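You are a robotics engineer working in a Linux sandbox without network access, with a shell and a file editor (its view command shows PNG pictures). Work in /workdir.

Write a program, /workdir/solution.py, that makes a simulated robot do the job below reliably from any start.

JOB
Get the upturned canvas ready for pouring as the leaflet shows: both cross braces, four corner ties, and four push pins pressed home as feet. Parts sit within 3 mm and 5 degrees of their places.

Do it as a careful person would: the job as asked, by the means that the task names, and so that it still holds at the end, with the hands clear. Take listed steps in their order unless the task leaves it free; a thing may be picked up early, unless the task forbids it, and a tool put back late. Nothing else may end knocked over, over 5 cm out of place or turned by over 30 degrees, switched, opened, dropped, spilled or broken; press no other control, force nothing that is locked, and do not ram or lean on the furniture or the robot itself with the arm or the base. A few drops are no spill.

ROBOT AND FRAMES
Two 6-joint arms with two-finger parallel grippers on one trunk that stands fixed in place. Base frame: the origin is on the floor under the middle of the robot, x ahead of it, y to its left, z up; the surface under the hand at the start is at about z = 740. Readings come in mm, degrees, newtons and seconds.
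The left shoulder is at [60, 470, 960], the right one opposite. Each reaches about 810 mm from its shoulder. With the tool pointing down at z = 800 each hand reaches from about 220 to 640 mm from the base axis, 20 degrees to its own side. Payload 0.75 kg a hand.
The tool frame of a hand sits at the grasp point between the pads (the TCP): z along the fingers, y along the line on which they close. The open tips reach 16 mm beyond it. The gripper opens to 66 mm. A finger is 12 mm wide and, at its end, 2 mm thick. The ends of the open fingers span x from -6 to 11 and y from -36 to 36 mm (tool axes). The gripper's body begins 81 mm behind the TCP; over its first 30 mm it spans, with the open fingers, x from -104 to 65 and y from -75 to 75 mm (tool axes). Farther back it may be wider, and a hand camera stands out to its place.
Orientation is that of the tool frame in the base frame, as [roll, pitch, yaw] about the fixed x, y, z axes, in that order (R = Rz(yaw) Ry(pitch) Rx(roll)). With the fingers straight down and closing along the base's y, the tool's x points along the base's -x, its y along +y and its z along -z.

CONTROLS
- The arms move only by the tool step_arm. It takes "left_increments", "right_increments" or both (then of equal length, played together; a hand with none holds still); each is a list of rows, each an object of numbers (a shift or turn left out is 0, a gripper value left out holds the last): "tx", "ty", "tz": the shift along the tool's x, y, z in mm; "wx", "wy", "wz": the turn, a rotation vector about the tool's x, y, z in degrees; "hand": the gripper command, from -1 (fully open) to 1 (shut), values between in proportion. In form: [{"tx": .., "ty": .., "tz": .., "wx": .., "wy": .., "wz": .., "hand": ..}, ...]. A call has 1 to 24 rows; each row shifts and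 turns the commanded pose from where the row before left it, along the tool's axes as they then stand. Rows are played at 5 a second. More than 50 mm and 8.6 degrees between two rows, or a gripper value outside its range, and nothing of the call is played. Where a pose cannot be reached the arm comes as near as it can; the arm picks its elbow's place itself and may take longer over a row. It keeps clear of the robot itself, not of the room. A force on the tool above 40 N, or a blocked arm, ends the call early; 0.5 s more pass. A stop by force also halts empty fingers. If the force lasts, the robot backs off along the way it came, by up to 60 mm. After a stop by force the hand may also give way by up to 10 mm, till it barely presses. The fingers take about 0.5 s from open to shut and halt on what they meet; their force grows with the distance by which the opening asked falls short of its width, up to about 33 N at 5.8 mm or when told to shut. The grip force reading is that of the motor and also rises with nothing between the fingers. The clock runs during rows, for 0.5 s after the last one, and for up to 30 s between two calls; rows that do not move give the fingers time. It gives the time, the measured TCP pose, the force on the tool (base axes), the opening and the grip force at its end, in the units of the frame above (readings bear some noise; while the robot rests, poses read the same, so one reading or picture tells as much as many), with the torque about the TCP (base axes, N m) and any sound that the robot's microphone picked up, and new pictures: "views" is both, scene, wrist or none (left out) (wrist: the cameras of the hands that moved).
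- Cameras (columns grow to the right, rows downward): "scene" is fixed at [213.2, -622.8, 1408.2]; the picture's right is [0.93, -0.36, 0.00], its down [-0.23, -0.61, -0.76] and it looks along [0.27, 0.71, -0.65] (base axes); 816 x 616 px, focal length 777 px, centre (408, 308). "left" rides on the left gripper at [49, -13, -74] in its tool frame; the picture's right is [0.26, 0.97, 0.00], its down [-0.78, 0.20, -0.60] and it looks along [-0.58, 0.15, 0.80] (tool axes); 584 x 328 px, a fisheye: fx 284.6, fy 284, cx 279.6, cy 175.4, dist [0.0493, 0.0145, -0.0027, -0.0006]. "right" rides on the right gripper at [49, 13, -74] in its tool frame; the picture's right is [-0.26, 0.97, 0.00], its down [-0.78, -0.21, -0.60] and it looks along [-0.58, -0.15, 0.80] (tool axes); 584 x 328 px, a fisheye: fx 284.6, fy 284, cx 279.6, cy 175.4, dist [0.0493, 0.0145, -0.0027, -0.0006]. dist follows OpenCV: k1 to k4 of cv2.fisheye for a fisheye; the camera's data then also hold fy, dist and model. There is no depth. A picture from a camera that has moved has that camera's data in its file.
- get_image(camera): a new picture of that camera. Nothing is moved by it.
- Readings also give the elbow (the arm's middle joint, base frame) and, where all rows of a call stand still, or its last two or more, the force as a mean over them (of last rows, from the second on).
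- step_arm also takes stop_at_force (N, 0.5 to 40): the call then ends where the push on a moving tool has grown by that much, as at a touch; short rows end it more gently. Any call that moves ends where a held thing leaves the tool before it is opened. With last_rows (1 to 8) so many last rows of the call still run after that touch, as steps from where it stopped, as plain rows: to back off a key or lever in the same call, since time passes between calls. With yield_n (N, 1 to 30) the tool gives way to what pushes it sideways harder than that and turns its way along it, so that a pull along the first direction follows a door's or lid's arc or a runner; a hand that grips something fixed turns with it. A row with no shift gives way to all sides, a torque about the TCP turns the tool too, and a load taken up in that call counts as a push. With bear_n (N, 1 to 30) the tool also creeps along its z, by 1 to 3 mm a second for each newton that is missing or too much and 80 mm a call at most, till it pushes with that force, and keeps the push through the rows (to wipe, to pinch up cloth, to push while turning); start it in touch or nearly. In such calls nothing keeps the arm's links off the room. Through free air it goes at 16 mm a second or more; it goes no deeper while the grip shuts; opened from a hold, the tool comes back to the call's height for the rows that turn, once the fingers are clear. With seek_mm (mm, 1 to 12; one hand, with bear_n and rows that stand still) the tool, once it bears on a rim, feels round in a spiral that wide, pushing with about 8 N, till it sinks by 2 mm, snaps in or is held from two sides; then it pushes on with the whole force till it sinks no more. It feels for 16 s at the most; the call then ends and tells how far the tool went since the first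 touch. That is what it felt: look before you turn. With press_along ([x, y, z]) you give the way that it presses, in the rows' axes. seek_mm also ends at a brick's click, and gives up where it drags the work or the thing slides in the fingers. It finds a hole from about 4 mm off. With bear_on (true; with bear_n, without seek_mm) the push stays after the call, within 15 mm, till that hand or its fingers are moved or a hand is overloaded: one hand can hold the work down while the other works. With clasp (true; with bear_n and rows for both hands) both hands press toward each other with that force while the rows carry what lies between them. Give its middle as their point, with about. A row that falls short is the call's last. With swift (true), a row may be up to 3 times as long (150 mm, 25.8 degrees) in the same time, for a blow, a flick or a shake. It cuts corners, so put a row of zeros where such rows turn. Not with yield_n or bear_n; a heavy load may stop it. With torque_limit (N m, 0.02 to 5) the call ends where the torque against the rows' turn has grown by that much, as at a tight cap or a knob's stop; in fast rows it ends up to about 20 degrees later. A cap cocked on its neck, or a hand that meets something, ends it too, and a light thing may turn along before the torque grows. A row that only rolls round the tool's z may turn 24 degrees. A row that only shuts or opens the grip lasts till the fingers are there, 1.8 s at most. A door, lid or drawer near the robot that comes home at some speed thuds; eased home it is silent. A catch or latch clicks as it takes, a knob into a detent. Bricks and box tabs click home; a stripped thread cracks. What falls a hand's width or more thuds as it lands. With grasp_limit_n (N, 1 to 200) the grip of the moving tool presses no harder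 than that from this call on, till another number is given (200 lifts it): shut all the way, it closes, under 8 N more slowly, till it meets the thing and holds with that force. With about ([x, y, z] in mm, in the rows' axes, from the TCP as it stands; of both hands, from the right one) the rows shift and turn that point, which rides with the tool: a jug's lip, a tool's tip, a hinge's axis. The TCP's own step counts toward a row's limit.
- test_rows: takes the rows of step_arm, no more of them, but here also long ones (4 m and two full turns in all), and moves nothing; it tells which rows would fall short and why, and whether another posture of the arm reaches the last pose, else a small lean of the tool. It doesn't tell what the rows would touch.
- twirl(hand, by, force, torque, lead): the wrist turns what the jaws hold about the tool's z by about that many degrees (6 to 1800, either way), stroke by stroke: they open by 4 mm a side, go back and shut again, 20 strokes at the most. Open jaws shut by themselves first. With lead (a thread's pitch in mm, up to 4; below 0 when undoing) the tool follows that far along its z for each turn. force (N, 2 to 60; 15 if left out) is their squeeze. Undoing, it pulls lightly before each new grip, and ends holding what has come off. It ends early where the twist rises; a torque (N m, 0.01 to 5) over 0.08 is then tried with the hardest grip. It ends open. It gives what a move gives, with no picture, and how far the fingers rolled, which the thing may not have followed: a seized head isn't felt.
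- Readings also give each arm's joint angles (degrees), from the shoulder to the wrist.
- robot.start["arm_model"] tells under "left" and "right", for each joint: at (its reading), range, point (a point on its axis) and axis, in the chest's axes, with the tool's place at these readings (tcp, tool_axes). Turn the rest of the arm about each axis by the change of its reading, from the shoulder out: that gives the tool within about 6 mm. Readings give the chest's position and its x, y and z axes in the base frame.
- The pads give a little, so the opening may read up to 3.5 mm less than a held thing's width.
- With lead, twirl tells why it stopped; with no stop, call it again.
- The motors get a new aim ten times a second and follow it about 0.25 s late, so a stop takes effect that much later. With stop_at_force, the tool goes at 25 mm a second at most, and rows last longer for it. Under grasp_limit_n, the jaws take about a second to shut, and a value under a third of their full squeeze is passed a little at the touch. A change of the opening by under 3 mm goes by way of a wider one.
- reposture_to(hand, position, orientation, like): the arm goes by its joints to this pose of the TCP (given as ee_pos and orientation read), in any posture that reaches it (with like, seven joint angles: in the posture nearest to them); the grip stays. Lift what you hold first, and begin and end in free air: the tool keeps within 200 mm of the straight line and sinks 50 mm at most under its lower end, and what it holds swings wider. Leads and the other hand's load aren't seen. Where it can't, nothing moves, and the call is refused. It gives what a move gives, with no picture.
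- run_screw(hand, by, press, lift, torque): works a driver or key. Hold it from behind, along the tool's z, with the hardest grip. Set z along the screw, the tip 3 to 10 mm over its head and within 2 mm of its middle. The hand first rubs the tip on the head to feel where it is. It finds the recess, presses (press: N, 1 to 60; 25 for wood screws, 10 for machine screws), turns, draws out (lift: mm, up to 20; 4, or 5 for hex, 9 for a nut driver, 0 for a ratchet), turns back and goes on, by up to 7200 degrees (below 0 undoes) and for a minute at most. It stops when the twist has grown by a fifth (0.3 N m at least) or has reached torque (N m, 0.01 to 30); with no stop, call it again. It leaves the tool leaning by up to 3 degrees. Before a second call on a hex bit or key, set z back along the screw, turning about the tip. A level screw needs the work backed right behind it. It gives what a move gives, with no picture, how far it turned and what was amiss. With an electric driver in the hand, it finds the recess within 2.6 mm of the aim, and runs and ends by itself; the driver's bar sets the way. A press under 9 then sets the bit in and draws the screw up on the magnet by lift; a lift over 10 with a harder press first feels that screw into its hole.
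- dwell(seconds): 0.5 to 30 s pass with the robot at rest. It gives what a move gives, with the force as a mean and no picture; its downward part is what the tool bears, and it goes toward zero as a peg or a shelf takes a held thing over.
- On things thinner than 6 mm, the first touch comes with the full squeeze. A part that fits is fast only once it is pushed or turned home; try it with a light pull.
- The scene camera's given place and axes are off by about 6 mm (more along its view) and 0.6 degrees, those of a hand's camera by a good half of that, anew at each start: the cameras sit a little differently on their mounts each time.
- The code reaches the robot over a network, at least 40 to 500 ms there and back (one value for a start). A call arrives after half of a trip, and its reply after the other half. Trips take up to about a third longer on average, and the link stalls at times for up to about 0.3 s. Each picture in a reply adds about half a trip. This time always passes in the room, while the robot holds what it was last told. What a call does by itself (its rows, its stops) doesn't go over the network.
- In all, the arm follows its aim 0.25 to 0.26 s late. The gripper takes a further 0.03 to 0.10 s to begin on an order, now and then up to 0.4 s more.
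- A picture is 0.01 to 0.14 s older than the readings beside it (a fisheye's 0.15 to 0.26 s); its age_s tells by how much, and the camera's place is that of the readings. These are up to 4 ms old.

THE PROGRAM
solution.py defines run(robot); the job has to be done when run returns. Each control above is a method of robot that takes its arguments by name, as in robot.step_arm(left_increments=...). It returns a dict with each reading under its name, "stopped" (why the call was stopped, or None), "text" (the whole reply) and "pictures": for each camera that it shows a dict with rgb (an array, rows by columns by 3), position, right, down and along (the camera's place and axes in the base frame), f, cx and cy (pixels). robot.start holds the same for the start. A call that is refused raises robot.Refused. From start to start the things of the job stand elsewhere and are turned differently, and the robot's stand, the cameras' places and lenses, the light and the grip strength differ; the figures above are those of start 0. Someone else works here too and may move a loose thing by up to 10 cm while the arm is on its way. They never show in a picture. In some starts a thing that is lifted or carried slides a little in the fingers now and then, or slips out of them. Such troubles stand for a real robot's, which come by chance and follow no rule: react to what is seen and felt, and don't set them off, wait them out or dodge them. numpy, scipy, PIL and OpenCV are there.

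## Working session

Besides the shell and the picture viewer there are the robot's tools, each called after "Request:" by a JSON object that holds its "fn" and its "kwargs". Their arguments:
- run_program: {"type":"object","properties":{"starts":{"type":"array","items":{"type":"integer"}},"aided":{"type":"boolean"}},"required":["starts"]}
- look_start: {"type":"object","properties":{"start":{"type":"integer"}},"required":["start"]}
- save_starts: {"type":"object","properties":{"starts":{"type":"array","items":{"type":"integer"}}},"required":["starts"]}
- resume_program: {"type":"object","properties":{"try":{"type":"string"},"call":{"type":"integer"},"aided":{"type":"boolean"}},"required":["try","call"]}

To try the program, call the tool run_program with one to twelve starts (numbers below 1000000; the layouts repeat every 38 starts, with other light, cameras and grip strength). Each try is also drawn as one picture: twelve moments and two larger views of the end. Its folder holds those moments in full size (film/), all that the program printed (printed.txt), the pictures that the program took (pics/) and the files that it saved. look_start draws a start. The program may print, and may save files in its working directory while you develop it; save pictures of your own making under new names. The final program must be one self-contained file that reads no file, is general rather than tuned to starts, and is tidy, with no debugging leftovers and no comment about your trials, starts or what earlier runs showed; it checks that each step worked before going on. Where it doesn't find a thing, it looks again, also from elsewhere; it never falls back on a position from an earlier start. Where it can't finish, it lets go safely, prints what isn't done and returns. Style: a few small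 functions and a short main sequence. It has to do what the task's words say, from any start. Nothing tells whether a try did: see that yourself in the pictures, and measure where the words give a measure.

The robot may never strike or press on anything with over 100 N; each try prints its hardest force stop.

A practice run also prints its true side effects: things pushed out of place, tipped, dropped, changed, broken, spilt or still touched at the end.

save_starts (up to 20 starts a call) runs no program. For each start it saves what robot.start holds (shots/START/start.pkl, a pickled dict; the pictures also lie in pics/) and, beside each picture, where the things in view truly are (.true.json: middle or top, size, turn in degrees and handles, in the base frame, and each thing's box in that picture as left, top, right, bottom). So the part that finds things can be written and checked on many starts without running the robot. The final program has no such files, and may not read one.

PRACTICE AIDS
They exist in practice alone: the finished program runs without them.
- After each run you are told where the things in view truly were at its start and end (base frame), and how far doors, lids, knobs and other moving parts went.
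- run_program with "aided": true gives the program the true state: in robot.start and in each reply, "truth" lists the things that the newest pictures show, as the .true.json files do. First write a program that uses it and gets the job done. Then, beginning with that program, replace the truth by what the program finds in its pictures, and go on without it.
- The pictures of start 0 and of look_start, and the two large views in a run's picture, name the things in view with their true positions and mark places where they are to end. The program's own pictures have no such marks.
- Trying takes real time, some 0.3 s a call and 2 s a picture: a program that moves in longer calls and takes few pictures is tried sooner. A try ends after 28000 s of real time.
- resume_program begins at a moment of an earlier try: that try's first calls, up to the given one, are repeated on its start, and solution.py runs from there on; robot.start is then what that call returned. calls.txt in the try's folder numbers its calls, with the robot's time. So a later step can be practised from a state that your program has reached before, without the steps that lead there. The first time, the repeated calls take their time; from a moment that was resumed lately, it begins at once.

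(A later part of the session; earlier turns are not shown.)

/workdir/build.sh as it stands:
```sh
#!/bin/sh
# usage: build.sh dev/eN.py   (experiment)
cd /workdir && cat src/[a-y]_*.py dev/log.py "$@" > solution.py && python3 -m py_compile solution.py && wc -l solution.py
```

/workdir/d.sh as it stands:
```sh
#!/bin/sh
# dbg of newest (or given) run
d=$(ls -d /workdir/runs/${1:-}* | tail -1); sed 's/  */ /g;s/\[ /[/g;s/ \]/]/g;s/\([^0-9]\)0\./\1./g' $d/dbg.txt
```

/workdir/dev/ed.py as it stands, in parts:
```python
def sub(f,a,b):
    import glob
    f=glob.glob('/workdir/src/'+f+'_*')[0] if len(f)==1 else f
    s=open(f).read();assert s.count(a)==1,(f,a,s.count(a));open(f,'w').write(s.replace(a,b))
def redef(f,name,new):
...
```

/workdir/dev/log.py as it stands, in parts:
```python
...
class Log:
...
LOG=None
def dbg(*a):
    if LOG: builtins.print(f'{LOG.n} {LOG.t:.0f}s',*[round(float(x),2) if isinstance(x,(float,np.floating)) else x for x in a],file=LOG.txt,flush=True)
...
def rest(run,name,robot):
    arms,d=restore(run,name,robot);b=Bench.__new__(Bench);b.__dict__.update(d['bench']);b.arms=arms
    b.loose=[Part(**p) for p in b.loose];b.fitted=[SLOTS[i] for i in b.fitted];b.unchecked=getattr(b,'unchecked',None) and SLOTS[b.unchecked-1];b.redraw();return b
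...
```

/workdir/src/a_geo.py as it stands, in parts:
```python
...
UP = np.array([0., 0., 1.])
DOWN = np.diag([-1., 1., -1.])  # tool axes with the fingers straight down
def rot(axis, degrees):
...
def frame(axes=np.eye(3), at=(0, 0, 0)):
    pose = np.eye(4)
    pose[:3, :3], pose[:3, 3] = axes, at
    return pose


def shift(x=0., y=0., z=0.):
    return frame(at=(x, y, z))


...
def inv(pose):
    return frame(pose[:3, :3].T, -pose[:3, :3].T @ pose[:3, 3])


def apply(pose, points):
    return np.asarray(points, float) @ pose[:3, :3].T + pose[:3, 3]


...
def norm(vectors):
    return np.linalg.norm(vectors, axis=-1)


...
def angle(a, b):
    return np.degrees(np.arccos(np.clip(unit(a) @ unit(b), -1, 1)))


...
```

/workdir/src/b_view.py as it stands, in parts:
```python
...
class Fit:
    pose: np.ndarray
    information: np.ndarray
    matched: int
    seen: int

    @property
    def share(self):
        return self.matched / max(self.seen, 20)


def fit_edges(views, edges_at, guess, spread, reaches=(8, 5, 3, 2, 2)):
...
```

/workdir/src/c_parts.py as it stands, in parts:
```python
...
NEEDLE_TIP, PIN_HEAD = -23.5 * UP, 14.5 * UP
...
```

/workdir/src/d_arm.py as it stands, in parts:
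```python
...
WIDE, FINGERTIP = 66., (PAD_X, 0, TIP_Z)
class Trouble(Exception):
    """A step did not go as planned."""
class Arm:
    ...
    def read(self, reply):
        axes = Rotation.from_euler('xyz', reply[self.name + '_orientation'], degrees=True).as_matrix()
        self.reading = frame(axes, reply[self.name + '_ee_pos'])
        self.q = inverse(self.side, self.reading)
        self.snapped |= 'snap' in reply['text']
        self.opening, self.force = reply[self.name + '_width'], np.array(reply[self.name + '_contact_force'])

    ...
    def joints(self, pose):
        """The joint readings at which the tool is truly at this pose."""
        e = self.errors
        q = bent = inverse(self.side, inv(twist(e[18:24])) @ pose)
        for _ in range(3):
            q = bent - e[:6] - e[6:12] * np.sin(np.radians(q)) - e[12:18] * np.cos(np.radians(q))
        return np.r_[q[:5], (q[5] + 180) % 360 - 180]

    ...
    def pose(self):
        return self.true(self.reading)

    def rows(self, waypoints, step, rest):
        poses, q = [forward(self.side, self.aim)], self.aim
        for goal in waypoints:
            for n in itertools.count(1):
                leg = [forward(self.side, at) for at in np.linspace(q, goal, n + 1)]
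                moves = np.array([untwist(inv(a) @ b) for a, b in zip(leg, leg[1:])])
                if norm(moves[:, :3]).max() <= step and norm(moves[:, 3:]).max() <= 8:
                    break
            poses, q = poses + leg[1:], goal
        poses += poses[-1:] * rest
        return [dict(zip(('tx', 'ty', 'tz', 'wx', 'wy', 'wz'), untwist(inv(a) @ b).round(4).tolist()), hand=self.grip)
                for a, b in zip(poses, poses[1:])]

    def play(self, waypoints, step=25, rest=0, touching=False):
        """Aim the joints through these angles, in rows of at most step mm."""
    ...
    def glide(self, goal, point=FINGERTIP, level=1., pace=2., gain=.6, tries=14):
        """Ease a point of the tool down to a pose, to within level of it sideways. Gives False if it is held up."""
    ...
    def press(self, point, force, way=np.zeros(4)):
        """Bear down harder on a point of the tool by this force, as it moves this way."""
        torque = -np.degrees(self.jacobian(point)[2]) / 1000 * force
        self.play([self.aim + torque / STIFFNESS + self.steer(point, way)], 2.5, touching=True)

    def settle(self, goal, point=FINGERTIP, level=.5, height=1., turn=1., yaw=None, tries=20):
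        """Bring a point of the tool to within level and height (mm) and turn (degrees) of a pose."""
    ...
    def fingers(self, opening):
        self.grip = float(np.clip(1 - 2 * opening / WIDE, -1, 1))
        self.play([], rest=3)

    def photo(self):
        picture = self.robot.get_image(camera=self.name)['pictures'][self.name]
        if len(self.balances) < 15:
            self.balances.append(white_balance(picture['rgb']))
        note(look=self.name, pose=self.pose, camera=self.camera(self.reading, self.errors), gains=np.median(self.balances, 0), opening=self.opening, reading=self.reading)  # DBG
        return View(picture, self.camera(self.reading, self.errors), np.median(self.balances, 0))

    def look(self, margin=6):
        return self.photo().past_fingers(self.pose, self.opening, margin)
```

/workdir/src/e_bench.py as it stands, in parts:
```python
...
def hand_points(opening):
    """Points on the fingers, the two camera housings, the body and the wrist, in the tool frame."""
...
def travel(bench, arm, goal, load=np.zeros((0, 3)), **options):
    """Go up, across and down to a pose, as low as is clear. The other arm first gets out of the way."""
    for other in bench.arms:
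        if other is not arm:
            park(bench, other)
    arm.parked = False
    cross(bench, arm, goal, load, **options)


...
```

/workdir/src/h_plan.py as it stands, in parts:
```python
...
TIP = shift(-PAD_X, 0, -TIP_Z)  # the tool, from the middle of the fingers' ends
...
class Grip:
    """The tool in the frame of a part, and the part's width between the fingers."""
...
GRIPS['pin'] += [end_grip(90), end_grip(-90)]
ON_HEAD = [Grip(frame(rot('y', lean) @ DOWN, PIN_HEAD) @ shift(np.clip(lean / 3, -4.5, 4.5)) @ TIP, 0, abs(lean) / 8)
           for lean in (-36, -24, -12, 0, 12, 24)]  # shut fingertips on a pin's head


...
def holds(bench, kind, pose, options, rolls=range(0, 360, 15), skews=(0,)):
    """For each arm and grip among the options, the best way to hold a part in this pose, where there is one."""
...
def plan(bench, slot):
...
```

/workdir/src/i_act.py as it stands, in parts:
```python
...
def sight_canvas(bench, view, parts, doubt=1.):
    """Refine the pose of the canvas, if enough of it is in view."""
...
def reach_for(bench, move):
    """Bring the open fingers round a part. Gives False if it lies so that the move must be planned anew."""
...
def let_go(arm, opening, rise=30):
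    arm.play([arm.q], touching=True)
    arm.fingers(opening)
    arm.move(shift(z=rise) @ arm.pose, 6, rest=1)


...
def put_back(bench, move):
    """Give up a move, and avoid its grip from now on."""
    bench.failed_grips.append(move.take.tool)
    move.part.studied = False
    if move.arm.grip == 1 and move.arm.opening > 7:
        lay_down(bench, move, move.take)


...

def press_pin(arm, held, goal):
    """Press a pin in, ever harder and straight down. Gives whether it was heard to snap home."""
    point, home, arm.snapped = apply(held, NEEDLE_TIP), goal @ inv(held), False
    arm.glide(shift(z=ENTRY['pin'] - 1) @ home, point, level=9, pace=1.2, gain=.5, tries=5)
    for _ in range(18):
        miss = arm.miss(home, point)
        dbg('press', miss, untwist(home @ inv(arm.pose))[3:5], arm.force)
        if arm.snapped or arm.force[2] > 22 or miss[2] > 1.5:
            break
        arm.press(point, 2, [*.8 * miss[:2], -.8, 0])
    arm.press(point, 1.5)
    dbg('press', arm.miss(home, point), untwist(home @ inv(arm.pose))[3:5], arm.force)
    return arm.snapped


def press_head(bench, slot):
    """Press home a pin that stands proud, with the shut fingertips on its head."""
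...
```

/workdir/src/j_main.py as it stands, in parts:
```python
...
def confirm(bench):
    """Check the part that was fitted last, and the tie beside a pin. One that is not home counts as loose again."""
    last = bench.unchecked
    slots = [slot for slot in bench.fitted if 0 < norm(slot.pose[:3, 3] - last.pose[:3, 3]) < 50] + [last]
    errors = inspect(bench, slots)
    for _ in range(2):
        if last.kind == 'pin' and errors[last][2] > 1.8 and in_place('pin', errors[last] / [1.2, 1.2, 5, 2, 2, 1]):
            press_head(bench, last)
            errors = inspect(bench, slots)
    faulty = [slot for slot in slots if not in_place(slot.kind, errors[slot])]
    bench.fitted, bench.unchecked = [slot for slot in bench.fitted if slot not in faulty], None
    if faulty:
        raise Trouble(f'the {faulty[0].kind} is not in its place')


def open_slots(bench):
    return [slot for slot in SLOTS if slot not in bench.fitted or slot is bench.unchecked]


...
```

```bash
cd /workdir/dev && cat ed.py && python3 - <<'E'
from ed import *
sub('h','''ON_HEAD = [Grip(frame(rot('y', lean) @ DOWN, PIN_HEAD) @ shift(np.clip(lean / 3, -4.5, 4.5)) @ TIP, 0, abs(lean) / 8)
           for lean in (-36, -24, -12, 0, 12, 24)]  # shut fingertips on a pin's head
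''','''POKES = [Grip(frame(rot('y', lean) @ DOWN) @ shift(np.clip(lean / 3, -4.5, 4.5)) @ TIP, 0, abs(lean) / 8)
         for lean in range(-48, 37, 12)]  # shut fingertips on a spot
''')
sub('d','''    def rows(self''','''    @property
    def loaded(self):
        return self.grip == 1 and self.opening > 7

    def rows(self''')
sub('e','''The other arm first gets out of the way."""
    for other in bench.arms:
        if other is not arm:''','''The other arm, if idle, first gets out of the way."""
    for other in bench.arms:
        if other is not arm and not other.loaded:''')
sub('i','move.arm.grip == 1 and move.arm.opening > 7','move.arm.loaded')
sub('i','def press_pin(arm, held, goal):','def press_pin(arm, held, goal, force=22):')
sub('i','arm.force[2] > 22','arm.force[2] > force')
redef('i','press_head','''def press_on(bench, spots, force):
    """Press the shut fingertips of an idle hand on the first of these spots of the canvas that it reaches. Gives the arm."""
    busy = [apply(arm.pose, hand_points(WIDE)[::4]) for arm in bench.arms if arm.loaded]
    options = [(arm, grip) for arm in bench.arms if not arm.loaded for grip in POKES]
    ways = [(hold.cost + 2 * rank, arm, hold) for rank, spot in enumerate(spots)
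            for (arm, _), hold in holds(bench, 'pin', bench.canvas @ shift(*spot), options).items()
            if all(norm(apply(hold.tool, hand_points(WIDE))[:, None] - hand).min() > 60 for hand in busy)]
    if not ways:
        raise Trouble('a spot to press on is out of reach')
    _, arm, hold = min(ways, key=lambda way: way[0])
    place, arm.grip = inv(bench.canvas) @ hold.part, -1.
    dbg('poke', arm.name, hold.cost, place[:3, 3], angle(hold.tool[:3, 2], -UP))
    travel(bench, arm, shift(z=45) @ hold.tool, rest=1)
    sight_canvas(bench, arm.look(), [], .9)
    arm.grip, above = 1., shift(z=12) @ bench.canvas @ place @ hold.grip.tool
    arm.move(shift(z=12) @ above, 8)
    arm.settle(shift(z=12) @ above, level=1.5, height=5, tries=8)
    arm.glide(above, pace=4, tries=9)
    press_pin(arm, inv(hold.grip.tool), bench.canvas @ place, force)
    return arm
''')
sub('j','press_head(bench, last)','let_go(press_on(bench, [apply(last.pose, PIN_HEAD)], 22), 0)')
E
cat > e30.py <<'E'
def show(tag,arm):
    arm.photo()
    print(tag,arm.pose[:3,3].round(1),arm.force,arm.opening,[(t['name'][:6],t['centre'],t.get('tilt'),t.get('yaw')) for t in LOG.truth if ('pin' in t['name'] and t['centre'][2]>760) or 'board' in t['name']])
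def run(robot):
    robot=Log(robot)
    bench=rest('025_start12','6_308',robot)
    move=plan(bench,open_slots(bench)[0]);arm=move.arm
    print(reach_for(bench,move))
    arm.fingers(0);show('shut',arm)
    other=press_on(bench,[(0,y,1) for y in (82,40,0,-40,-82)],14)
    print(other.force,other.pose[:3,3])
    pin=move.part.pose;home=arm.pose;point=apply(inv(home),pin[:3,3])
    for k in range(14):
        miss=arm.miss(home,point)
        arm.press(point,-2.5,[*.8*miss[:2],0,0]);show(f'pull {k}',arm)
        other.read(robot.dwell(seconds=.5));print('    ',other.force,other.pose[:3,3].round(1))
        if miss[2]<-12:break
E
cd ..; ./build.sh dev/e30.py
```

```text
def sub(f,a,b):
    import glob
    f=glob.glob('/workdir/src/'+f+'_*')[0] if len(f)==1 else f
    s=open(f).read();assert s.count(a)==1,(f,a,s.count(a));open(f,'w').write(s.replace(a,b))
def redef(f,name,new):
    import glob,re
    f=glob.glob('/workdir/src/'+f+'_*')[0];s=open(f).read()
    m=list(re.finditer(r'^( *)def '+name+r'\(',s,re.M));assert len(m)==1,(name,len(m));m=m[0]
    L=s[m.start():].split('\n');n=1
    while n<len(L) and (not L[n].strip() or L[n].startswith(m.group(1)+' ')):n+=1
    while not L[n-1].strip():n-=1
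    if not new.strip():
        while n<len(L)-1 and not L[n].strip():n+=1
    open(f,'w').write(s[:m.start()]+(new.strip('\n')+'\n' if new.strip() else '')+'\n'.join(L[n:]))
1721 solution.py
```

Request:
{"fn": "resume_program", "kwargs": {"try": "025_start12", "call": 308, "aided": true}}

```text
start 12: the program ran to its end; ended at 540 s after 73 calls; force stops 0; side effects: prep brace2 is still touched; prep pin3 is still touched; picture: runs/027_start12/film.png
truly, at the start (base frame, mm): upturned canvas middle [385.0, -48.0, 759.0], turned -90.0 degrees; cross brace middle [385.0, 98.0, 751.0], turned 180.0 degrees; cross brace middle [385.0, 146.0, 751.0], turned 180.0 degrees; corner tie middle [273.0, -203.0, 750.0], turned -26.0 degrees; corner tie middle [359.0, -246.0, 750.0], turned -92.0 degrees; corner tie middle [411.0, -246.0, 750.0], turned -89.0 degrees; corner tie middle [463.0, -246.0, 750.0], turned -94.0 degrees; red push pin middle [263.0, 228.0, 749.0], turned -170.0 degrees; red push pin middle [527.0, 239.0, 749.0], turned -36.0 degrees; red push pin middle [347.0, 198.0, 767.0], turned 107.0 degrees; red push pin middle [557.0, 246.0, 749.0], turned 140.0 degrees; prep board middle [385.0, -48.0, 748.0], turned -90.0 degrees; yellow t-shirt middle [362.0, 330.0, 763.0], its own corners (two of the hem, then the upper outer ends) [[271.0, 339.0, 742.0], [320.0, 261.0, 755.0], [387.0, 229.0, 751.0], [360.0, 437.0, 741.0]], the middle of its top edge [453.0, 266.0, 754.0], 24% lying open; leaflet middle [646.0, -33.0, 873.0], turned -92.0 degrees; purple t-shirt middle [349.0, -447.0, 761.0], its own corners (two of the hem, then the upper outer ends) [[306.0, -455.0, 745.0], [292.0, -428.0, 742.0], [335.0, -492.0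, 741.0], [292.0, -374.0, 741.0]], the middle of its top edge [388.0, -458.0, 746.0], 27% lying open
truly, at the end (base frame, mm): upturned canvas middle [386.0, -48.0, 762.0], turned -90.0 degrees; cross brace middle [387.0, -48.0, 762.0], turned 90.0 degrees; cross brace middle [387.0, -47.0, 762.0], turned 0.0 degrees; corner tie middle [320.0, -113.0, 769.0], turned -45.0 degrees; corner tie middle [453.0, 17.0, 771.0], turned -45.0 degrees; corner tie middle [452.0, -114.0, 769.0], turned -135.0 degrees; corner tie middle [320.0, 18.0, 771.0], turned 45.0 degrees; red push pin middle [264.0, 229.0, 752.0], turned -122.0 degrees; red push pin middle [527.0, 239.0, 749.0], turned -36.0 degrees; red push pin middle [346.0, 198.0, 777.0], turned 107.0 degrees; red push pin middle [557.0, 246.0, 749.0], turned 140.0 degrees; prep board middle [386.0, -48.0, 752.0], turned -90.0 degrees; yellow t-shirt middle [362.0, 330.0, 763.0], its own corners (two of the hem, then the upper outer ends) [[271.0, 339.0, 742.0], [320.0, 261.0, 755.0], [387.0, 229.0, 751.0], [360.0, 437.0, 741.0]], the middle of its top edge [453.0, 266.0, 754.0], 24% lying open; leaflet middle [646.0, -33.0, 873.0], turned -92.0 degrees; purple t-shirt middle [349.0, -447.0, 761.0], its own corners (two of the hem, then the upper outer ends) [[306.0, -455.0, 745.0], [292.0, -428.0, 742.0], [335.0, -492.0, 741.0], [292.0, -374.0, 741.0]], the middle of its top edge [388.0, -458.0, 746.0], 27% lying open; folded teal t-shirt middle [606.0, -424.0, 750.0], turned -91.0 degrees
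, 0, 107.0), ('prep b', [385.0, -48.0, 748.0], 0, -90.0)]
     [-0.2 -0.4  5. ] [387.2 -44.1 777.6]
pull 1 [337.  190.9 773.7] [-1.5 -0.6 -1.4] 11.9 [('red pu', [344.0, 198.0, 767.0], 0, 107.0), ('prep b', [385.0, -48.0, 748.0], 0, -90.0)]
     [-1.4 -2.   6.8] [387.3 -44.1 777.5]
pull 2 [336.9 190.9 773.7] [-0.6  0.5 -3.7] 11.9 [('red pu', [344.0, 198.0, 767.0], 0, 107.0), ('prep b', [385.0, -48.0, 748.0], 0, -90.0)]
     [-1.9 -0.8  6.4] [387.3 -44.  777.5]
pull 3 [336.8 190.9 773.8] [-0.2  1.5 -8.7] 11.9 [('red pu', [344.0, 198.0, 767.0], 0, 107.0), ('prep b', [385.0, -48.0, 748.0], 0, -90.0)]
     [-0.9 -0.6  6. ] [387.4 -44.  777.5]
pull 4 [337.  190.9 774. ] [  0.4  -2.2 -11. ] 11.9 [('red pu', [344.0, 198.0, 767.0], 0, 107.0), ('prep b', [385.0, -48.0, 749.0], 0, -90.0)]
     [-1.  -0.5  6.4] [387.6 -43.9 777.5]
pull 5 [336.9 190.8 774. ] [ -0.8  -1.6 -10. ] 11.9 [('red pu', [344.0, 198.0, 768.0], 0, 107.0), ('prep b', [385.0, -48.0, 749.0], 0, -90.0)]
     [-0.3 -1.6  6.8] [387.7 -43.8 777.5]
pull 6 [337.  191.  776.2] [ -0.6   0.9 -12.1] 11.9 [('red pu', [344.0, 198.0, 770.0], 0, 107.0), ('prep b', [385.0, -48.0, 750.0], 0, -90.0)]
     [-0.8 -1.8 10. ] [387.8 -43.7 778.2]
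pull 7 [337.1 190.8 776.9] [ -0.7  -0.1 -13.5] 11.9 [('red pu', [345.0, 198.0, 771.0], 0, 107.0), ('prep b', [386.0, -48.0, 750.0], 0, -90.0)]
     [-2.2 -1.   9.1] [387.9 -43.5 778.4]
pull 8 [337.5 190.9 778.3] [  0.3  -0.8 -12.9] 11.9 [('red pu', [345.0, 198.0, 772.0], 1, 107.0), ('prep b', [386.0, -48.0, 751.0], 0, -90.0)]
     [-1.  -1.5 10. ] [388.1 -43.4 779. ]
pull 9 [337.6 191.1 778.8] [ -0.6  -2.1 -13.9] 11.9 [('red pu', [345.0, 198.0, 773.0], 1, 107.0), ('prep b', [386.0, -48.0, 751.0], 0, -90.0)]
     [-0.2 -1.8 10.4] [388.2 -43.3 779.2]
pull 10 [337.8 191.  779.4] [  0.7  -0.7 -15.1] 11.9 [('red pu', [345.0, 198.0, 773.0], 1, 107.0), ('prep b', [386.0, -48.0, 751.0], 1, -90.0)]
     [-2.  -1.9 10.7] [388.5 -43.1 779.6]
pull 11 [337.9 190.9 780.8] [  1.7  -3.7 -16.6] 11.9 [('red pu', [345.0, 198.0, 774.0], 1, 107.0), ('prep b', [386.0, -48.0, 751.0], 1, -90.0)]
     [-0.5 -1.2 10.8] [388.6 -42.9 780. ]
pull 12 [338.2 191.  781.3] [  1.6  -2.4 -16.1] 11.9 [('red pu', [346.0, 198.0, 775.0], 1, 107.0), ('prep b', [386.0, -48.0, 752.0], 1, -90.0)]
     [-1.5 -0.8 11.9] [388.4 -42.9 780.2]
pull 13 [338.3 190.9 782.5] [  2.2  -3.4 -17.7] 11.9 [('red pu', [346.0, 198.0, 776.0], 1, 107.0), ('prep b', [386.0, -48.0, 752.0], 1, -90.0)]
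     [-1.1 -2.  11. ] [388.5 -42.8 780.7]
```

```bash
cd /workdir && ./d.sh 027_start12 | grep -E "poke|press" | cut -c1-150; cd dev; python3 - <<'E'
from ed import *
sub('i','hold.cost + 2 * rank','hold.cost + 6 * rank')
sub('/workdir/dev/e30.py','''    print(other.force''','''    for _ in range(12):
        if other.force[2]<24:other.press(FINGERTIP,5)
        print(other.force)
    print(other.force''')
sub('/workdir/dev/e30.py','-2.5,','-4,')
sub('/workdir/dev/e30.py',"""other.read(robot.dwell(seconds=.5));print('    ',other.force,other.pose[:3,3].round(1))""","pass")
sub('/workdir/dev/e30.py',"""(t['name'][:6],t['centre'],t.get('tilt'),t.get('yaw'))""","t['centre']")
E
cd ..; ./build.sh dev/e30.py
```

```text
321 489s poke right .46 [-. . 1.] .23
334 504s press [.38 1.16 -8.37 .03] [.62 -.43] [-2.2 -3.3 1.3]
335 505s press [-.12 .66 -6.07 .03] [.62 -.43] [-1.6 -1.9 .6]
336 506s press [-1.17 -1. -3.9 .04] [.23 -.09] [.3 .3 .8]
337 507s press [2.43 1.08 1.48 .33] [.69 -.92] [-1.2 -1.7 .7]
338 508s press [2.61 2.14 2.96 .24] [1.05 -.89] [-2.8 -2.3 4.2]
339 509s press [1.64 1.6 3. .14] [.84 -.65] [-.5 -.3 4.3]
1724 solution.py
```

Request:
{"fn": "resume_program", "kwargs": {"try": "025_start12", "call": 308, "aided": true}}

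```text
start 12: the program ran to its end; ended at 533 s after 63 calls; force stops 0; side effects: prep brace2 is still touched; prep pin3 is still touched; picture: runs/028_start12/film.png
truly, at the start (base frame, mm): upturned canvas middle [385.0, -48.0, 759.0], turned -90.0 degrees; cross brace middle [385.0, 98.0, 751.0], turned 180.0 degrees; cross brace middle [385.0, 146.0, 751.0], turned 180.0 degrees; corner tie middle [273.0, -203.0, 750.0], turned -26.0 degrees; corner tie middle [359.0, -246.0, 750.0], turned -92.0 degrees; corner tie middle [411.0, -246.0, 750.0], turned -89.0 degrees; corner tie middle [463.0, -246.0, 750.0], turned -94.0 degrees; red push pin middle [263.0, 228.0, 749.0], turned -170.0 degrees; red push pin middle [527.0, 239.0, 749.0], turned -36.0 degrees; red push pin middle [347.0, 198.0, 767.0], turned 107.0 degrees; red push pin middle [557.0, 246.0, 749.0], turned 140.0 degrees; prep board middle [385.0, -48.0, 748.0], turned -90.0 degrees; yellow t-shirt middle [362.0, 330.0, 763.0], its own corners (two of the hem, then the upper outer ends) [[271.0, 339.0, 742.0], [320.0, 261.0, 755.0], [387.0, 229.0, 751.0], [360.0, 437.0, 741.0]], the middle of its top edge [453.0, 266.0, 754.0], 24% lying open; leaflet middle [646.0, -33.0, 873.0], turned -92.0 degrees; purple t-shirt middle [349.0, -447.0, 761.0], its own corners (two of the hem, then the upper outer ends) [[306.0, -455.0, 745.0], [292.0, -428.0, 742.0], [335.0, -492.0, 741.0], [292.0, -374.0, 741.0]], the middle of its top edge [388.0, -458.0, 746.0], 27% lying open
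truly, at the end (base frame, mm): upturned canvas middle [386.0, -48.0, 765.0], turned -90.0 degrees; cross brace middle [386.0, -48.0, 765.0], turned 90.0 degrees; cross brace middle [386.0, -48.0, 765.0], turned 0.0 degrees; corner tie middle [319.0, -114.0, 770.0], turned -45.0 degrees; corner tie middle [452.0, 17.0, 774.0], turned -45.0 degrees; corner tie middle [451.0, -114.0, 770.0], turned -135.0 degrees; corner tie middle [320.0, 18.0, 774.0], turned 45.0 degrees; red push pin middle [264.0, 231.0, 755.0], turned -107.0 degrees; red push pin middle [527.0, 239.0, 749.0], turned -36.0 degrees; red push pin middle [346.0, 198.0, 783.0], turned 107.0 degrees; red push pin middle [557.0, 246.0, 749.0], turned 140.0 degrees; prep board middle [386.0, -48.0, 755.0], turned -90.0 degrees; yellow t-shirt middle [362.0, 330.0, 763.0], its own corners (two of the hem, then the upper outer ends) [[271.0, 339.0, 742.0], [320.0, 261.0, 755.0], [387.0, 229.0, 751.0], [360.0, 437.0, 741.0]], the middle of its top edge [453.0, 266.0, 754.0], 24% lying open; leaflet middle [646.0, -33.0, 873.0], turned -92.0 degrees; purple t-shirt middle [349.0, -447.0, 761.0], its own corners (two of the hem, then the upper outer ends) [[306.0, -455.0, 745.0], [292.0, -428.0, 742.0], [335.0, -492.0, 741.0], [292.0, -374.0, 741.0]], the middle of its top edge [388.0, -458.0, 746.0], 27% lying open; folded teal t-shirt middle [606.0, -424.0, 750.0], turned -91.0 degrees
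True
shut [336.3 192.1 773.3] [-1.   2.1  3.8] 12.1 [[343.0, 198.0, 767.0], [385.0, -48.0, 748.0]]
[ 0.6 -0.2  9.2]
[-1.  -1.9 14.3]
[-1.3 -0.6 18.8]
[ 0.5  1.5 23.5]
[-0.7 -0.2 26.6]
[-0.7 -0.2 26.6]
[-0.7 -0.2 26.6]
[-0.7 -0.2 26.6]
[-0.7 -0.2 26.6]
[-0.7 -0.2 26.6]
[-0.7 -0.2 26.6]
[-0.7 -0.2 26.6]
[-0.7 -0.2 26.6] [386.98 -44.6  776.25]
pull 0 [336.6 191.7 773.2] [-1.   2.8  0. ] 12.1 [[343.0, 198.0, 767.0], [385.0, -48.0, 748.0]]
pull 1 [336.5 191.7 773.3] [-1.2  3.7 -6.1] 12.1 [[343.0, 198.0, 767.0], [385.0, -48.0, 748.0]]
pull 2 [336.5 191.7 773.4] [-0.6  1.2 -9.6] 12.1 [[343.0, 198.0, 767.0], [385.0, -48.0, 748.0]]
pull 3 [336.5 191.7 773.5] [  1.    0.1 -16. ] 12.1 [[344.0, 198.0, 767.0], [385.0, -48.0, 748.0]]
pull 4 [336.4 191.6 773.7] [  0.1   1.9 -18.5] 12.1 [[343.0, 198.0, 767.0], [385.0, -48.0, 748.0]]
pull 5 [336.1 191.6 774.5] [  1.8   0.6 -23.5] 12.1 [[343.0, 198.0, 768.0], [385.0, -48.0, 749.0]]
pull 6 [336.1 191.5 775.5] [  0.7  -1.4 -23.8] 12.1 [[343.0, 198.0, 769.0], [385.0, -48.0, 749.0]]
pull 7 [336.2 191.3 777.4] [ -0.4  -1.5 -25.3] 12.1 [[343.0, 197.0, 771.0], [385.0, -48.0, 750.0]]
pull 8 [336.1 191.4 778.6] [  0.2  -3.4 -27.8] 12.1 [[344.0, 197.0, 773.0], [385.0, -48.0, 751.0]]
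pull 9 [336.3 191.  780.8] [  1.5  -5.4 -29.3] 12.1 [[344.0, 197.0, 775.0], [385.0, -48.0, 752.0]]
pull 10 [337.1 191.  783.6] [  0.4  -4.8 -30.2] 12.1 [[344.0, 197.0, 778.0], [386.0, -48.0, 753.0]]
pull 11 [337.8 191.4 785.3] [  0.8  -6.  -31.8] 12.1 [[345.0, 198.0, 780.0], [386.0, -48.0, 754.0]]
pull 12 [338.2 191.6 788.7] [  1.2  -8.  -32.3] 12.1 [[346.0, 198.0, 783.0], [386.0, -48.0, 755.0]]
```

```bash
cd /workdir && cat > dev/e30.py <<'E'
def show(tag,arm):
    arm.photo()
    print(tag,LOG.t,arm.pose[:3,3].round(1),arm.force,arm.opening,[(*map(int,t['centre']),t['tilt']) for t in LOG.truth if ('pin' in t['name'] and t['centre'][2]>760) or 'board' in t['name']])
def run(robot):
    robot=Log(robot)
    bench=rest('025_start12','6_308',robot)
    move=plan(bench,open_slots(bench)[0]);arm=move.arm
    reach_for(bench,move)
    arm.fingers(0);print(arm.pose[:3,:3])
    other=press_on(bench,[(0,y,1) for y in (82,40,0,-40,-82)],14)
    for _ in range(12):
        if other.force[2]<24:other.press(FINGERTIP,5)
    pin=move.part.pose;home=arm.pose;point=apply(inv(home),pin[:3,3])
    def pull(f):
        for k in range(8):
            if arm.force[2]>-f and arm.miss(home,point)[2]>-14:arm.press(point,-4)
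    def about(R):return shift(*pin[:3,3]-15*UP)@frame(R)@shift(*-pin[:3,3]+15*UP)
    def wig(tag,Ts):
        pull(15);a=arm.aim;q=arm.joints(home)
        arm.play([a+arm.joints(T@home)-q for T in Ts]+[a],6,touching=True);show(tag,arm)
        return arm.miss(home,point)[2]<-14
    pull(15);show('pull',arm)
    arm.read(robot.dwell(seconds=20));show('dwell',arm)
    for tag,Ts in [(f'shift {ax} {s}',[shift(**{ax:s*k}) for k in (1,-1)*3]) for s in (6,12) for ax in 'xy']+[(f'rock {ax} {s}',[about(rot(ax,s*k)) for k in (1,-1)*3]) for s in (5,10,16) for ax in 'xy']:
        if wig(tag,Ts):break
E
./build.sh dev/e30.py
```

```text
1729 solution.py
```

Request:
{"fn": "resume_program", "kwargs": {"try": "025_start12", "call": 308, "aided": true}}

```text
start 12: the program ran to its end; ended at 569 s after 58 calls; force stops 0; side effects: prep brace2 is still touched; prep pin3 is still touched; picture: runs/029_start12/film.png
truly, at the start (base frame, mm): upturned canvas middle [385.0, -48.0, 759.0], turned -90.0 degrees; cross brace middle [385.0, 98.0, 751.0], turned 180.0 degrees; cross brace middle [385.0, 146.0, 751.0], turned 180.0 degrees; corner tie middle [273.0, -203.0, 750.0], turned -26.0 degrees; corner tie middle [359.0, -246.0, 750.0], turned -92.0 degrees; corner tie middle [411.0, -246.0, 750.0], turned -89.0 degrees; corner tie middle [463.0, -246.0, 750.0], turned -94.0 degrees; red push pin middle [263.0, 228.0, 749.0], turned -170.0 degrees; red push pin middle [527.0, 239.0, 749.0], turned -36.0 degrees; red push pin middle [347.0, 198.0, 767.0], turned 107.0 degrees; red push pin middle [557.0, 246.0, 749.0], turned 140.0 degrees; prep board middle [385.0, -48.0, 748.0], turned -90.0 degrees; yellow t-shirt middle [362.0, 330.0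, 763.0], its own corners (two of the hem, then the upper outer ends) [[271.0, 339.0, 742.0], [320.0, 261.0, 755.0], [387.0, 229.0, 751.0], [360.0, 437.0, 741.0]], the middle of its top edge [453.0, 266.0, 754.0], 24% lying open; leaflet middle [646.0, -33.0, 873.0], turned -92.0 degrees; purple t-shirt middle [349.0, -447.0, 761.0], its own corners (two of the hem, then the upper outer ends) [[306.0, -455.0, 745.0], [292.0, -428.0, 742.0], [335.0, -492.0, 741.0], [292.0, -374.0, 741.0]], the middle of its top edge [388.0, -458.0, 746.0], 27% lying open
truly, at the end (base frame, mm): upturned canvas middle [386.0, -50.0, 758.0], turned -90.0 degrees; cross brace middle [387.0, -50.0, 758.0], turned 90.0 degrees; cross brace middle [387.0, -50.0, 758.0], turned 0.0 degrees; corner tie middle [320.0, -115.0, 765.0], turned -46.0 degrees; corner tie middle [452.0, 16.0, 765.0], turned -45.0 degrees; corner tie middle [452.0, -116.0, 765.0], turned -135.0 degrees; corner tie middle [321.0, 17.0, 765.0], turned 45.0 degrees; red push pin middle [265.0, 229.0, 749.0], turned -173.0 degrees; red push pin middle [527.0, 239.0, 749.0], turned -36.0 degrees; red push pin middle [353.0, 193.0, 793.0], turned 108.0 degrees; red push pin middle [557.0, 246.0, 749.0], turned 140.0 degrees; prep board middle [387.0, -48.0, 748.0], turned -90.0 degrees; yellow t-shirt middle [362.0, 330.0, 763.0], its own corners (two of the hem, then the upper outer ends) [[271.0, 339.0, 742.0], [320.0, 261.0, 755.0], [387.0, 229.0, 751.0], [360.0, 437.0, 741.0]], the middle of its top edge [453.0, 266.0, 754.0], 24% lying open; leaflet middle [646.0, -33.0, 873.0], turned -92.0 degrees; purple t-shirt middle [349.0, -447.0, 761.0], its own corners (two of the hem, then the upper outer ends) [[306.0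, -455.0, 745.0], [292.0, -428.0, 742.0], [335.0, -492.0, 741.0], [292.0, -374.0, 741.0]], the middle of its top edge [388.0, -458.0, 746.0], 27% lying open; folded teal t-shirt middle [606.0, -424.0, 750.0], turned -91.0 degrees
[[ 0.47  0.68  0.56]
 [ 0.44 -0.73  0.52]
 [ 0.76  0.   -0.64]]
pull 517.8 [335.7 190.4 773.9] [ -1.4   1.5 -15.9] 11.4 [(344, 197, 767, 0), (385, -49, 748, 0)]
dwell 538.5 [336.2 190.  776. ] [ -1.9   0.8 -12.1] 11.2 [(344, 197, 769, 0), (385, -49, 748, 0)]
shift x 6 542.8 [336.4 190.1 776.3] [ -0.2  -0.5 -16.1] 11.2 [(344, 197, 770, 1), (385, -49, 748, 0)]
shift y 6 545.9 [336.5 190.  776.7] [ -2.3   0.5 -15.4] 11.2 [(345, 197, 770, 1), (385, -49, 748, 0)]
shift x 12 553.1 [337.2 190.5 777.7] [  0.6   0.2 -15.9] 11.2 [(346, 197, 771, 1), (386, -48, 748, 0)]
shift y 12 560.4 [337.  189.9 778.6] [ -2.6  -3.9 -10.2] 11.2 [(345, 197, 772, 1), (386, -49, 748, 0)]
rock x 5 565.6 [338.4 190.8 783.5] [ -2.3   3.6 -20.6] 11.2 [(347, 198, 777, 1), (387, -48, 751, 0)]
rock y 5 568.8 [344.5 185.8 799.5] [-0.9  1.3 -0.5] 11.2 [(353, 193, 793, 2), (387, -48, 748, 0)]
```

```bash
cd /workdir && cat > dev/e30.py <<'E'
def show(tag,arm):
    arm.photo()
    print(tag,LOG.t,arm.pose[:3,3].round(1),arm.force,arm.opening,[(*map(int,t['centre']),t['tilt']) for t in LOG.truth if ('pin' in t['name'] and t['centre'][2]>760) or 'board' in t['name']])
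def run(robot):
    robot=Log(robot)
    bench=rest('025_start12','6_308',robot)
    move=plan(bench,open_slots(bench)[0]);arm=move.arm
    reach_for(bench,move)
    arm.fingers(0)
    pin=move.part.pose;home=arm.pose;point=apply(inv(home),pin[:3,3])
    show('shut',arm);waited=0
    for k in range(40):
        miss=arm.miss(home,point)
        if miss[2]<-14:break
        if arm.force[2]>-7:arm.press(point,-2,[*.8*miss[:2],0,0]);print(' ',arm.force[2],arm.pose[2,3].round(1),end='')
        else:arm.read(robot.dwell(seconds=30));show('dwell',arm);waited+=1
        if waited>11:break
    show('end',arm)
E
./build.sh dev/e30.py
```

```text
1722 solution.py
```

Request:
{"fn": "resume_program", "kwargs": {"try": "025_start12", "call": 308, "aided": true}}

```text
start 12: the program ran to its end; ended at 626 s after 38 calls; force stops 0; side effects: prep pin3 is still touched; picture: runs/030_start12/film.png
truly, at the start (base frame, mm): upturned canvas middle [385.0, -48.0, 759.0], turned -90.0 degrees; cross brace middle [385.0, 98.0, 751.0], turned 180.0 degrees; cross brace middle [385.0, 146.0, 751.0], turned 180.0 degrees; corner tie middle [273.0, -203.0, 750.0], turned -26.0 degrees; corner tie middle [359.0, -246.0, 750.0], turned -92.0 degrees; corner tie middle [411.0, -246.0, 750.0], turned -89.0 degrees; corner tie middle [463.0, -246.0, 750.0], turned -94.0 degrees; red push pin middle [263.0, 228.0, 749.0], turned -170.0 degrees; red push pin middle [527.0, 239.0, 749.0], turned -36.0 degrees; red push pin middle [347.0, 198.0, 767.0], turned 107.0 degrees; red push pin middle [557.0, 246.0, 749.0], turned 140.0 degrees; prep board middle [385.0, -48.0, 748.0], turned -90.0 degrees; yellow t-shirt middle [362.0, 330.0, 763.0], its own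 corners (two of the hem, then the upper outer ends) [[271.0, 339.0, 742.0], [320.0, 261.0, 755.0], [387.0, 229.0, 751.0], [360.0, 437.0, 741.0]], the middle of its top edge [453.0, 266.0, 754.0], 24% lying open; leaflet middle [646.0, -33.0, 873.0], turned -92.0 degrees; purple t-shirt middle [349.0, -447.0, 761.0], its own corners (two of the hem, then the upper outer ends) [[306.0, -455.0, 745.0], [292.0, -428.0, 742.0], [335.0, -492.0, 741.0], [292.0, -374.0, 741.0]], the middle of its top edge [388.0, -458.0, 746.0], 27% lying open
truly, at the end (base frame, mm): upturned canvas middle [385.0, -48.0, 759.0], turned -90.0 degrees; cross brace middle [385.0, -49.0, 760.0], turned 90.0 degrees; cross brace middle [385.0, -49.0, 760.0], turned 0.0 degrees; corner tie middle [319.0, -114.0, 769.0], turned -45.0 degrees; corner tie middle [451.0, 17.0, 769.0], turned -45.0 degrees; corner tie middle [451.0, -114.0, 769.0], turned -135.0 degrees; corner tie middle [320.0, 17.0, 769.0], turned 45.0 degrees; red push pin middle [527.0, 239.0, 749.0], turned -36.0 degrees; red push pin middle [345.0, 197.0, 782.0], turned 107.0 degrees; red push pin middle [557.0, 246.0, 749.0], turned 140.0 degrees; yellow t-shirt middle [362.0, 330.0, 763.0], its own corners (two of the hem, then the upper outer ends) [[271.0, 339.0, 742.0], [320.0, 261.0, 755.0], [387.0, 229.0, 751.0], [360.0, 437.0, 741.0]], the middle of its top edge [453.0, 266.0, 754.0], 24% lying open; purple t-shirt middle [349.0, -447.0, 761.0], its own corners (two of the hem, then the upper outer ends) [[306.0, -455.0, 745.0], [292.0, -428.0, 742.0], [335.0, -492.0, 741.0], [292.0, -374.0, 741.0]], the middle of its top edge [388.0, -458.0, 746.0], 27% lying open; prep board middle [386.0, -48.0, 748.0], turned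 -90.0 degrees; teal paint jar middle [300.0, -650.0, 772.0], turned -100.0 degrees; leaflet middle [646.0, -33.0, 873.0], turned -92.0 degrees; folded teal t-shirt middle [600.0, -429.0, 770.0], turned -89.0 degrees
shut 489.5 [335.7 190.6 773.8] [-0.6  1.   3.1] 11.4 [(344, 197, 767, 0), (385, -48, 748, 0)]
  2.1 773.8  -0.6 773.9  -2.2 773.9  -3.3 774.0  -6.5 774.0  -7.2 775.2dwell 525.3 [337.  190.5 776.5] [ 0.5  0.2 -5.4] 11.2 [(345, 198, 770, 1), (386, -48, 749, 0)]
  -7.1 776.5dwell 556.9 [337.  190.4 777.7] [ 0.5  0.6 -7.2] 11.2 [(345, 198, 771, 1), (386, -48, 749, 0)]
dwell 587.6 [337.1 190.3 778.3] [-0.8  0.2 -4.7] 11.2 [(346, 198, 772, 1), (386, -48, 748, 0)]
  -5.8 778.3  -7.5 778.4dwell 620.1 [337.2 189.9 783.2] [ 0.4  0.2 -1.1] 11.2 [(346, 197, 776, 2), (386, -48, 748, 0)]
  -1.2 783.5  -1.6 783.7  -2.1 784.2  -2.4 785.6  -1.9 787.0  -1.9 787.5  -2.9 788.9end 626.0 [336.5 189.6 788.9] [ 0.1 -0.4 -2.9] 11.2 [(345, 197, 782, 3), (386, -48, 748, 0)]
```

```bash
cd /workdir && cp old/src_025/*.py src/ && for x in "11 630 668" "14 560 611" "14 775 817" "15 610 657" "22 405 447" "6 450 497"; do set -- $x; echo "== $1"; ./d.sh 025_start$1 | awk -v a=$2 -v b=$3 '$1>=a && $1<=b' | grep -E "held|lined|firm|shut|PLAN" | cut -c1-110 | awk '{$2="";print}' | head -17; done
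```

```text
== 11
630  held 11.6 52 .7 [-.01 .01 .03 .01 -.22 -.]
630  lined [-62.34 -64.53 -22.96 -.2] [-.73 -.37]
640  held 11.6 52 .68 [.01 -.04 .07 -.29 -.22 -.]
640  lined [.24 -1.12 2.22 .1] [.02 .12]
642  firm 11.6 51.32
644  held 11.6 52 .68 [-.06 -.02 -.01 -.2 -.36 -.]
644  lined [-62.66 -2.79 -31.53 -.68] [.03 -.49]
651  held 11.6 52 .68 [.03 . -.01 -.15 -.28 -.]
651  lined [.22 -.28 -.98 -.03] [.3 -.14]
651  firm 11.6 51.68
654  held 11.6 56 .76 [.53 -.29 .98 .24 .47 .]
668  TROUBLE the pin could not be lined up
== 14
564  shut 11.8 18
566  held 11.8 58 .81 [-.5 -.08 -.31 .88 -.26 -.]
566  firm 11.8 50.05
569  held 11.5 56 .8 [-.14 -.08 .03 -.47 .7 -.]
569  lined [-2.36 57.08 -34.22 -.08] [-1.83 -.48]
576  held 11.5 56 .8 [-.1 -.06 .09 -.22 .3 -.]
576  lined [.68 -.84 .81 -.12] [.12 .31]
580  firm 11.5 49.34
582  held 11.5 56 .8 [.06 .04 .15 .06 -.17 -.]
582  lined [-1.33 61.54 -28.33 -.3] [.49 .2]
591  held 11.5 57 .81 [-.11 -.06 -.02 .02 -.06 -.]
591  lined [-.02 -.85 -.74 .13] [-.13 .26]
591  firm 11.5 49.51
593  held 11.5 52 .74 [.05 .03 .13 -.08 . -.]
593  lined [-2.13 60.68 -32.11 .09] [-.3 .51]
602  held 11.5 55 .79 [-.28 -.18 -.2 -.36 .37 -.]
602  lined [-.01 -.44 .53 .01] [-.02 .4]
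== 14
778  held 11.2 51 .67 [.07 -.02 .21 -.3 .43 -.]
778  lined [-.41 .38 .5 -.13] [.07 -.07]
778  firm 11.2 50.16
780  held 11.2 49 .82 [-9.83 2.57 -4.53 2.27 33.02 -.07]
780  lined [-52.15 -35.5 -31.43 -.25] [-13.64 29.89]
795  held 11.2 49 .84 [-.17 -.46 2.04 .99 .27 .]
798  held 11.2 38 .68 [-.07 -.44 3.06 .88 -.01 .]
798  lined [2.31 -30.83 -30.37 -.35] [-1.17 -1.13]
805  held 11.2 39 .72 [.07 -.05 .93 .98 -.15 .]
805  lined [-.05 -.1 -.26 .05] [-.4 -.2]
805  firm 11.2 17.24
807  held 11.2 51 .94 [.14 .29 -1.55 .21 -.31 .]
817  TROUBLE the pin could not be lined up
== 15
610  shut 11.8 18
612  held 11.8 55 .76 [-.41 -.05 .41 -.21 -.9 .]
612  firm 11.8 51.38
615  held 11.5 54 .73 [-.58 -.03 -.56 -.57 -.62 -.]
615  lined [-.55 -4.85 -28.7 -.53] [-1.11 -.56]
623  held 11.5 54 .73 [-.15 .2 -.32 .73 -.32 .]
623  lined [.15 -.61 2.12 -.1] [.27 1.]
623  firm 11.5 52.01
625  held 11.5 51 .71 [-.29 .25 -.26 .97 .51 .]
625  lined [.86 -1.48 -26.15 .04] [-.86 1.11]
633  held 11.5 53 .72 [.13 -.04 -.02 -.17 -.97 .]
633  lined [.31 -1.05 1.08 -.1] [.12 -.39]
634  firm 11.5 51.49
637  held 11.5 57 .75 [.38 -.21 .23 -.66 -1.89 .]
637  lined [-1.84 1.56 -34.56 .01] [.27 2.28]
644  held 11.5 54 .73 [-.11 -.01 -.08 -.01 1.14 -.]
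644  lined [-.57 -.73 -.91 -.08] [.18 .54]
== 22
409  shut 11.8 18
411  held 11.8 53 .7 [-.33 -.3 -.37 -.68 -.65 -.01]
411  firm 11.8 51.41
414  held 11.5 50 .66 [-1.2 .33 -.27 .03 1.12 -.]
414  lined [1.55 -56.68 -38.54 .49] [1.62 .19]
421  held 11.5 49 .64 [.05 -.09 .08 . .05 -.]
421  lined [-.42 .28 . -.26] [.51 .04]
421  firm 11.5 50.29
423  held 11.2 49 .64 [.09 -.1 -.05 -.24 -.78 .]
423  lined [-4.09 -31.51 -30.48 -.62] [-.29 .33]
429  held 11.2 51 .67 [-.03 -.03 .14 .12 .56 -.]
429  lined [-.27 .53 -1. .01] [.33 .28]
429  firm 11.2 51.07
431  held 11.2 50 .66 [. .07 -.09 .24 -.26 .]
431  lined [-2.71 -31.12 -31.16 -.78] [.04 -.18]
437  held 11.2 48 .63 [-.15 -. .14 .28 1. -.]
437  lined [.52 .32 .36 .2] [.31 -.2]
== 6
454  shut 13.3 18
456  held 13.3 63 .83 [-.46 -.53 -3.74 -1.63 -4.33 -.01]
456  firm 13.3 53.1
458  held 11.9 51 .67 [-.21 .58 1.51 2.37 -.44 -.]
458  lined [-.24 -34.2 -32.41 -.53] [-.18 1.91]
465  held 11.5 50 .64 [-.22 -.04 -.25 .22 -.71 -.03]
465  lined [1.06 -.37 -.06 -.04] [.07 .1]
468  firm 11.5 53.52
470  held 11.5 57 .73 [-.2 -.04 -.11 .02 -1.05 .]
470  lined [1.18 28.4 -32.39 -.01] [.77 .41]
478  held 11.5 55 .71 [-.1 -.08 .03 -.38 .41 -.]
478  lined [.02 .56 3.92 .15] [-.2 .16]
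478  firm 11.5 54.58
480  held 11.5 55 .71 [-.08 -.06 -.1 -.11 -.03 -.]
480  lined [.78 1.38 -25.71 -.13] [.41 -.34]
487  held 11.5 54 .68 [.09 .12 .13 .43 -.39 .]
487  lined [.09 .01 .32 -.22] [-.14 .43]
```

```bash
cd /workdir/dev && cat > pins3.py <<'E'
import glob,re,sys
rows=[]
for d in sorted(sum((glob.glob(f'/workdir/runs/{r}_start*') for r in sys.argv[1:]),[])):
    try:L=open(d+'/dbg.txt').read().split('\n')
    except Exception: continue
    op=lean=None;i=0
    while i<len(L):
        w=L[i].split()
        if len(w)>3 and w[2]=='held':op=float(w[3])
        if len(w)>3 and w[2]=='PLAN':lean=float(w[-1])
        if len(w)>3 and w[2]=='firm':lean=float(w[4])
        if len(w)>3 and w[2]=='press':
            j=i;F=0;snap=0
            while j<len(L) and ' CHECK ' not in L[j] and 'TROUBLE' not in L[j]:
                if ' press ' in L[j]:F=max(F,float(L[j].split()[-1].strip(']') or L[j].split()[-2]))
                snap|='snap' in L[j];j+=1
            m=re.search(r'TRUE \[(.*)\] t(\d+)',L[min(j,len(L)-1)])
            r=(round(sum(float(x)**2 for x in m.group(1).split())**.5,1),int(m.group(2))) if m else (99,99)
            rows.append((op,round(lean),round(F),int(snap),r,d.split('/')[-1].replace('_start','/'),w[0]));i=j
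        i+=1
import itertools
for k,g in itertools.groupby(sorted(rows),lambda r:round(r[0]*2)/2):
    g=list(g);bad=[r for r in g if r[4][0]>2 or r[4][1]>3]
    print(k,'n',len(g),'tilts',''.join(str(min(r[4][1],9)) for r in g),'bad',bad)
E
python3 pins3.py 021 022 023 024 025
```

```text
Traceback (most recent call last):
  File "/workdir/dev/pins3.py", line 9, in <module>
    if len(w)>3 and w[2]=='held':op=float(w[3])
                                    ~~~~~^^^^^^
ValueError: could not convert string to float: 'up'
```

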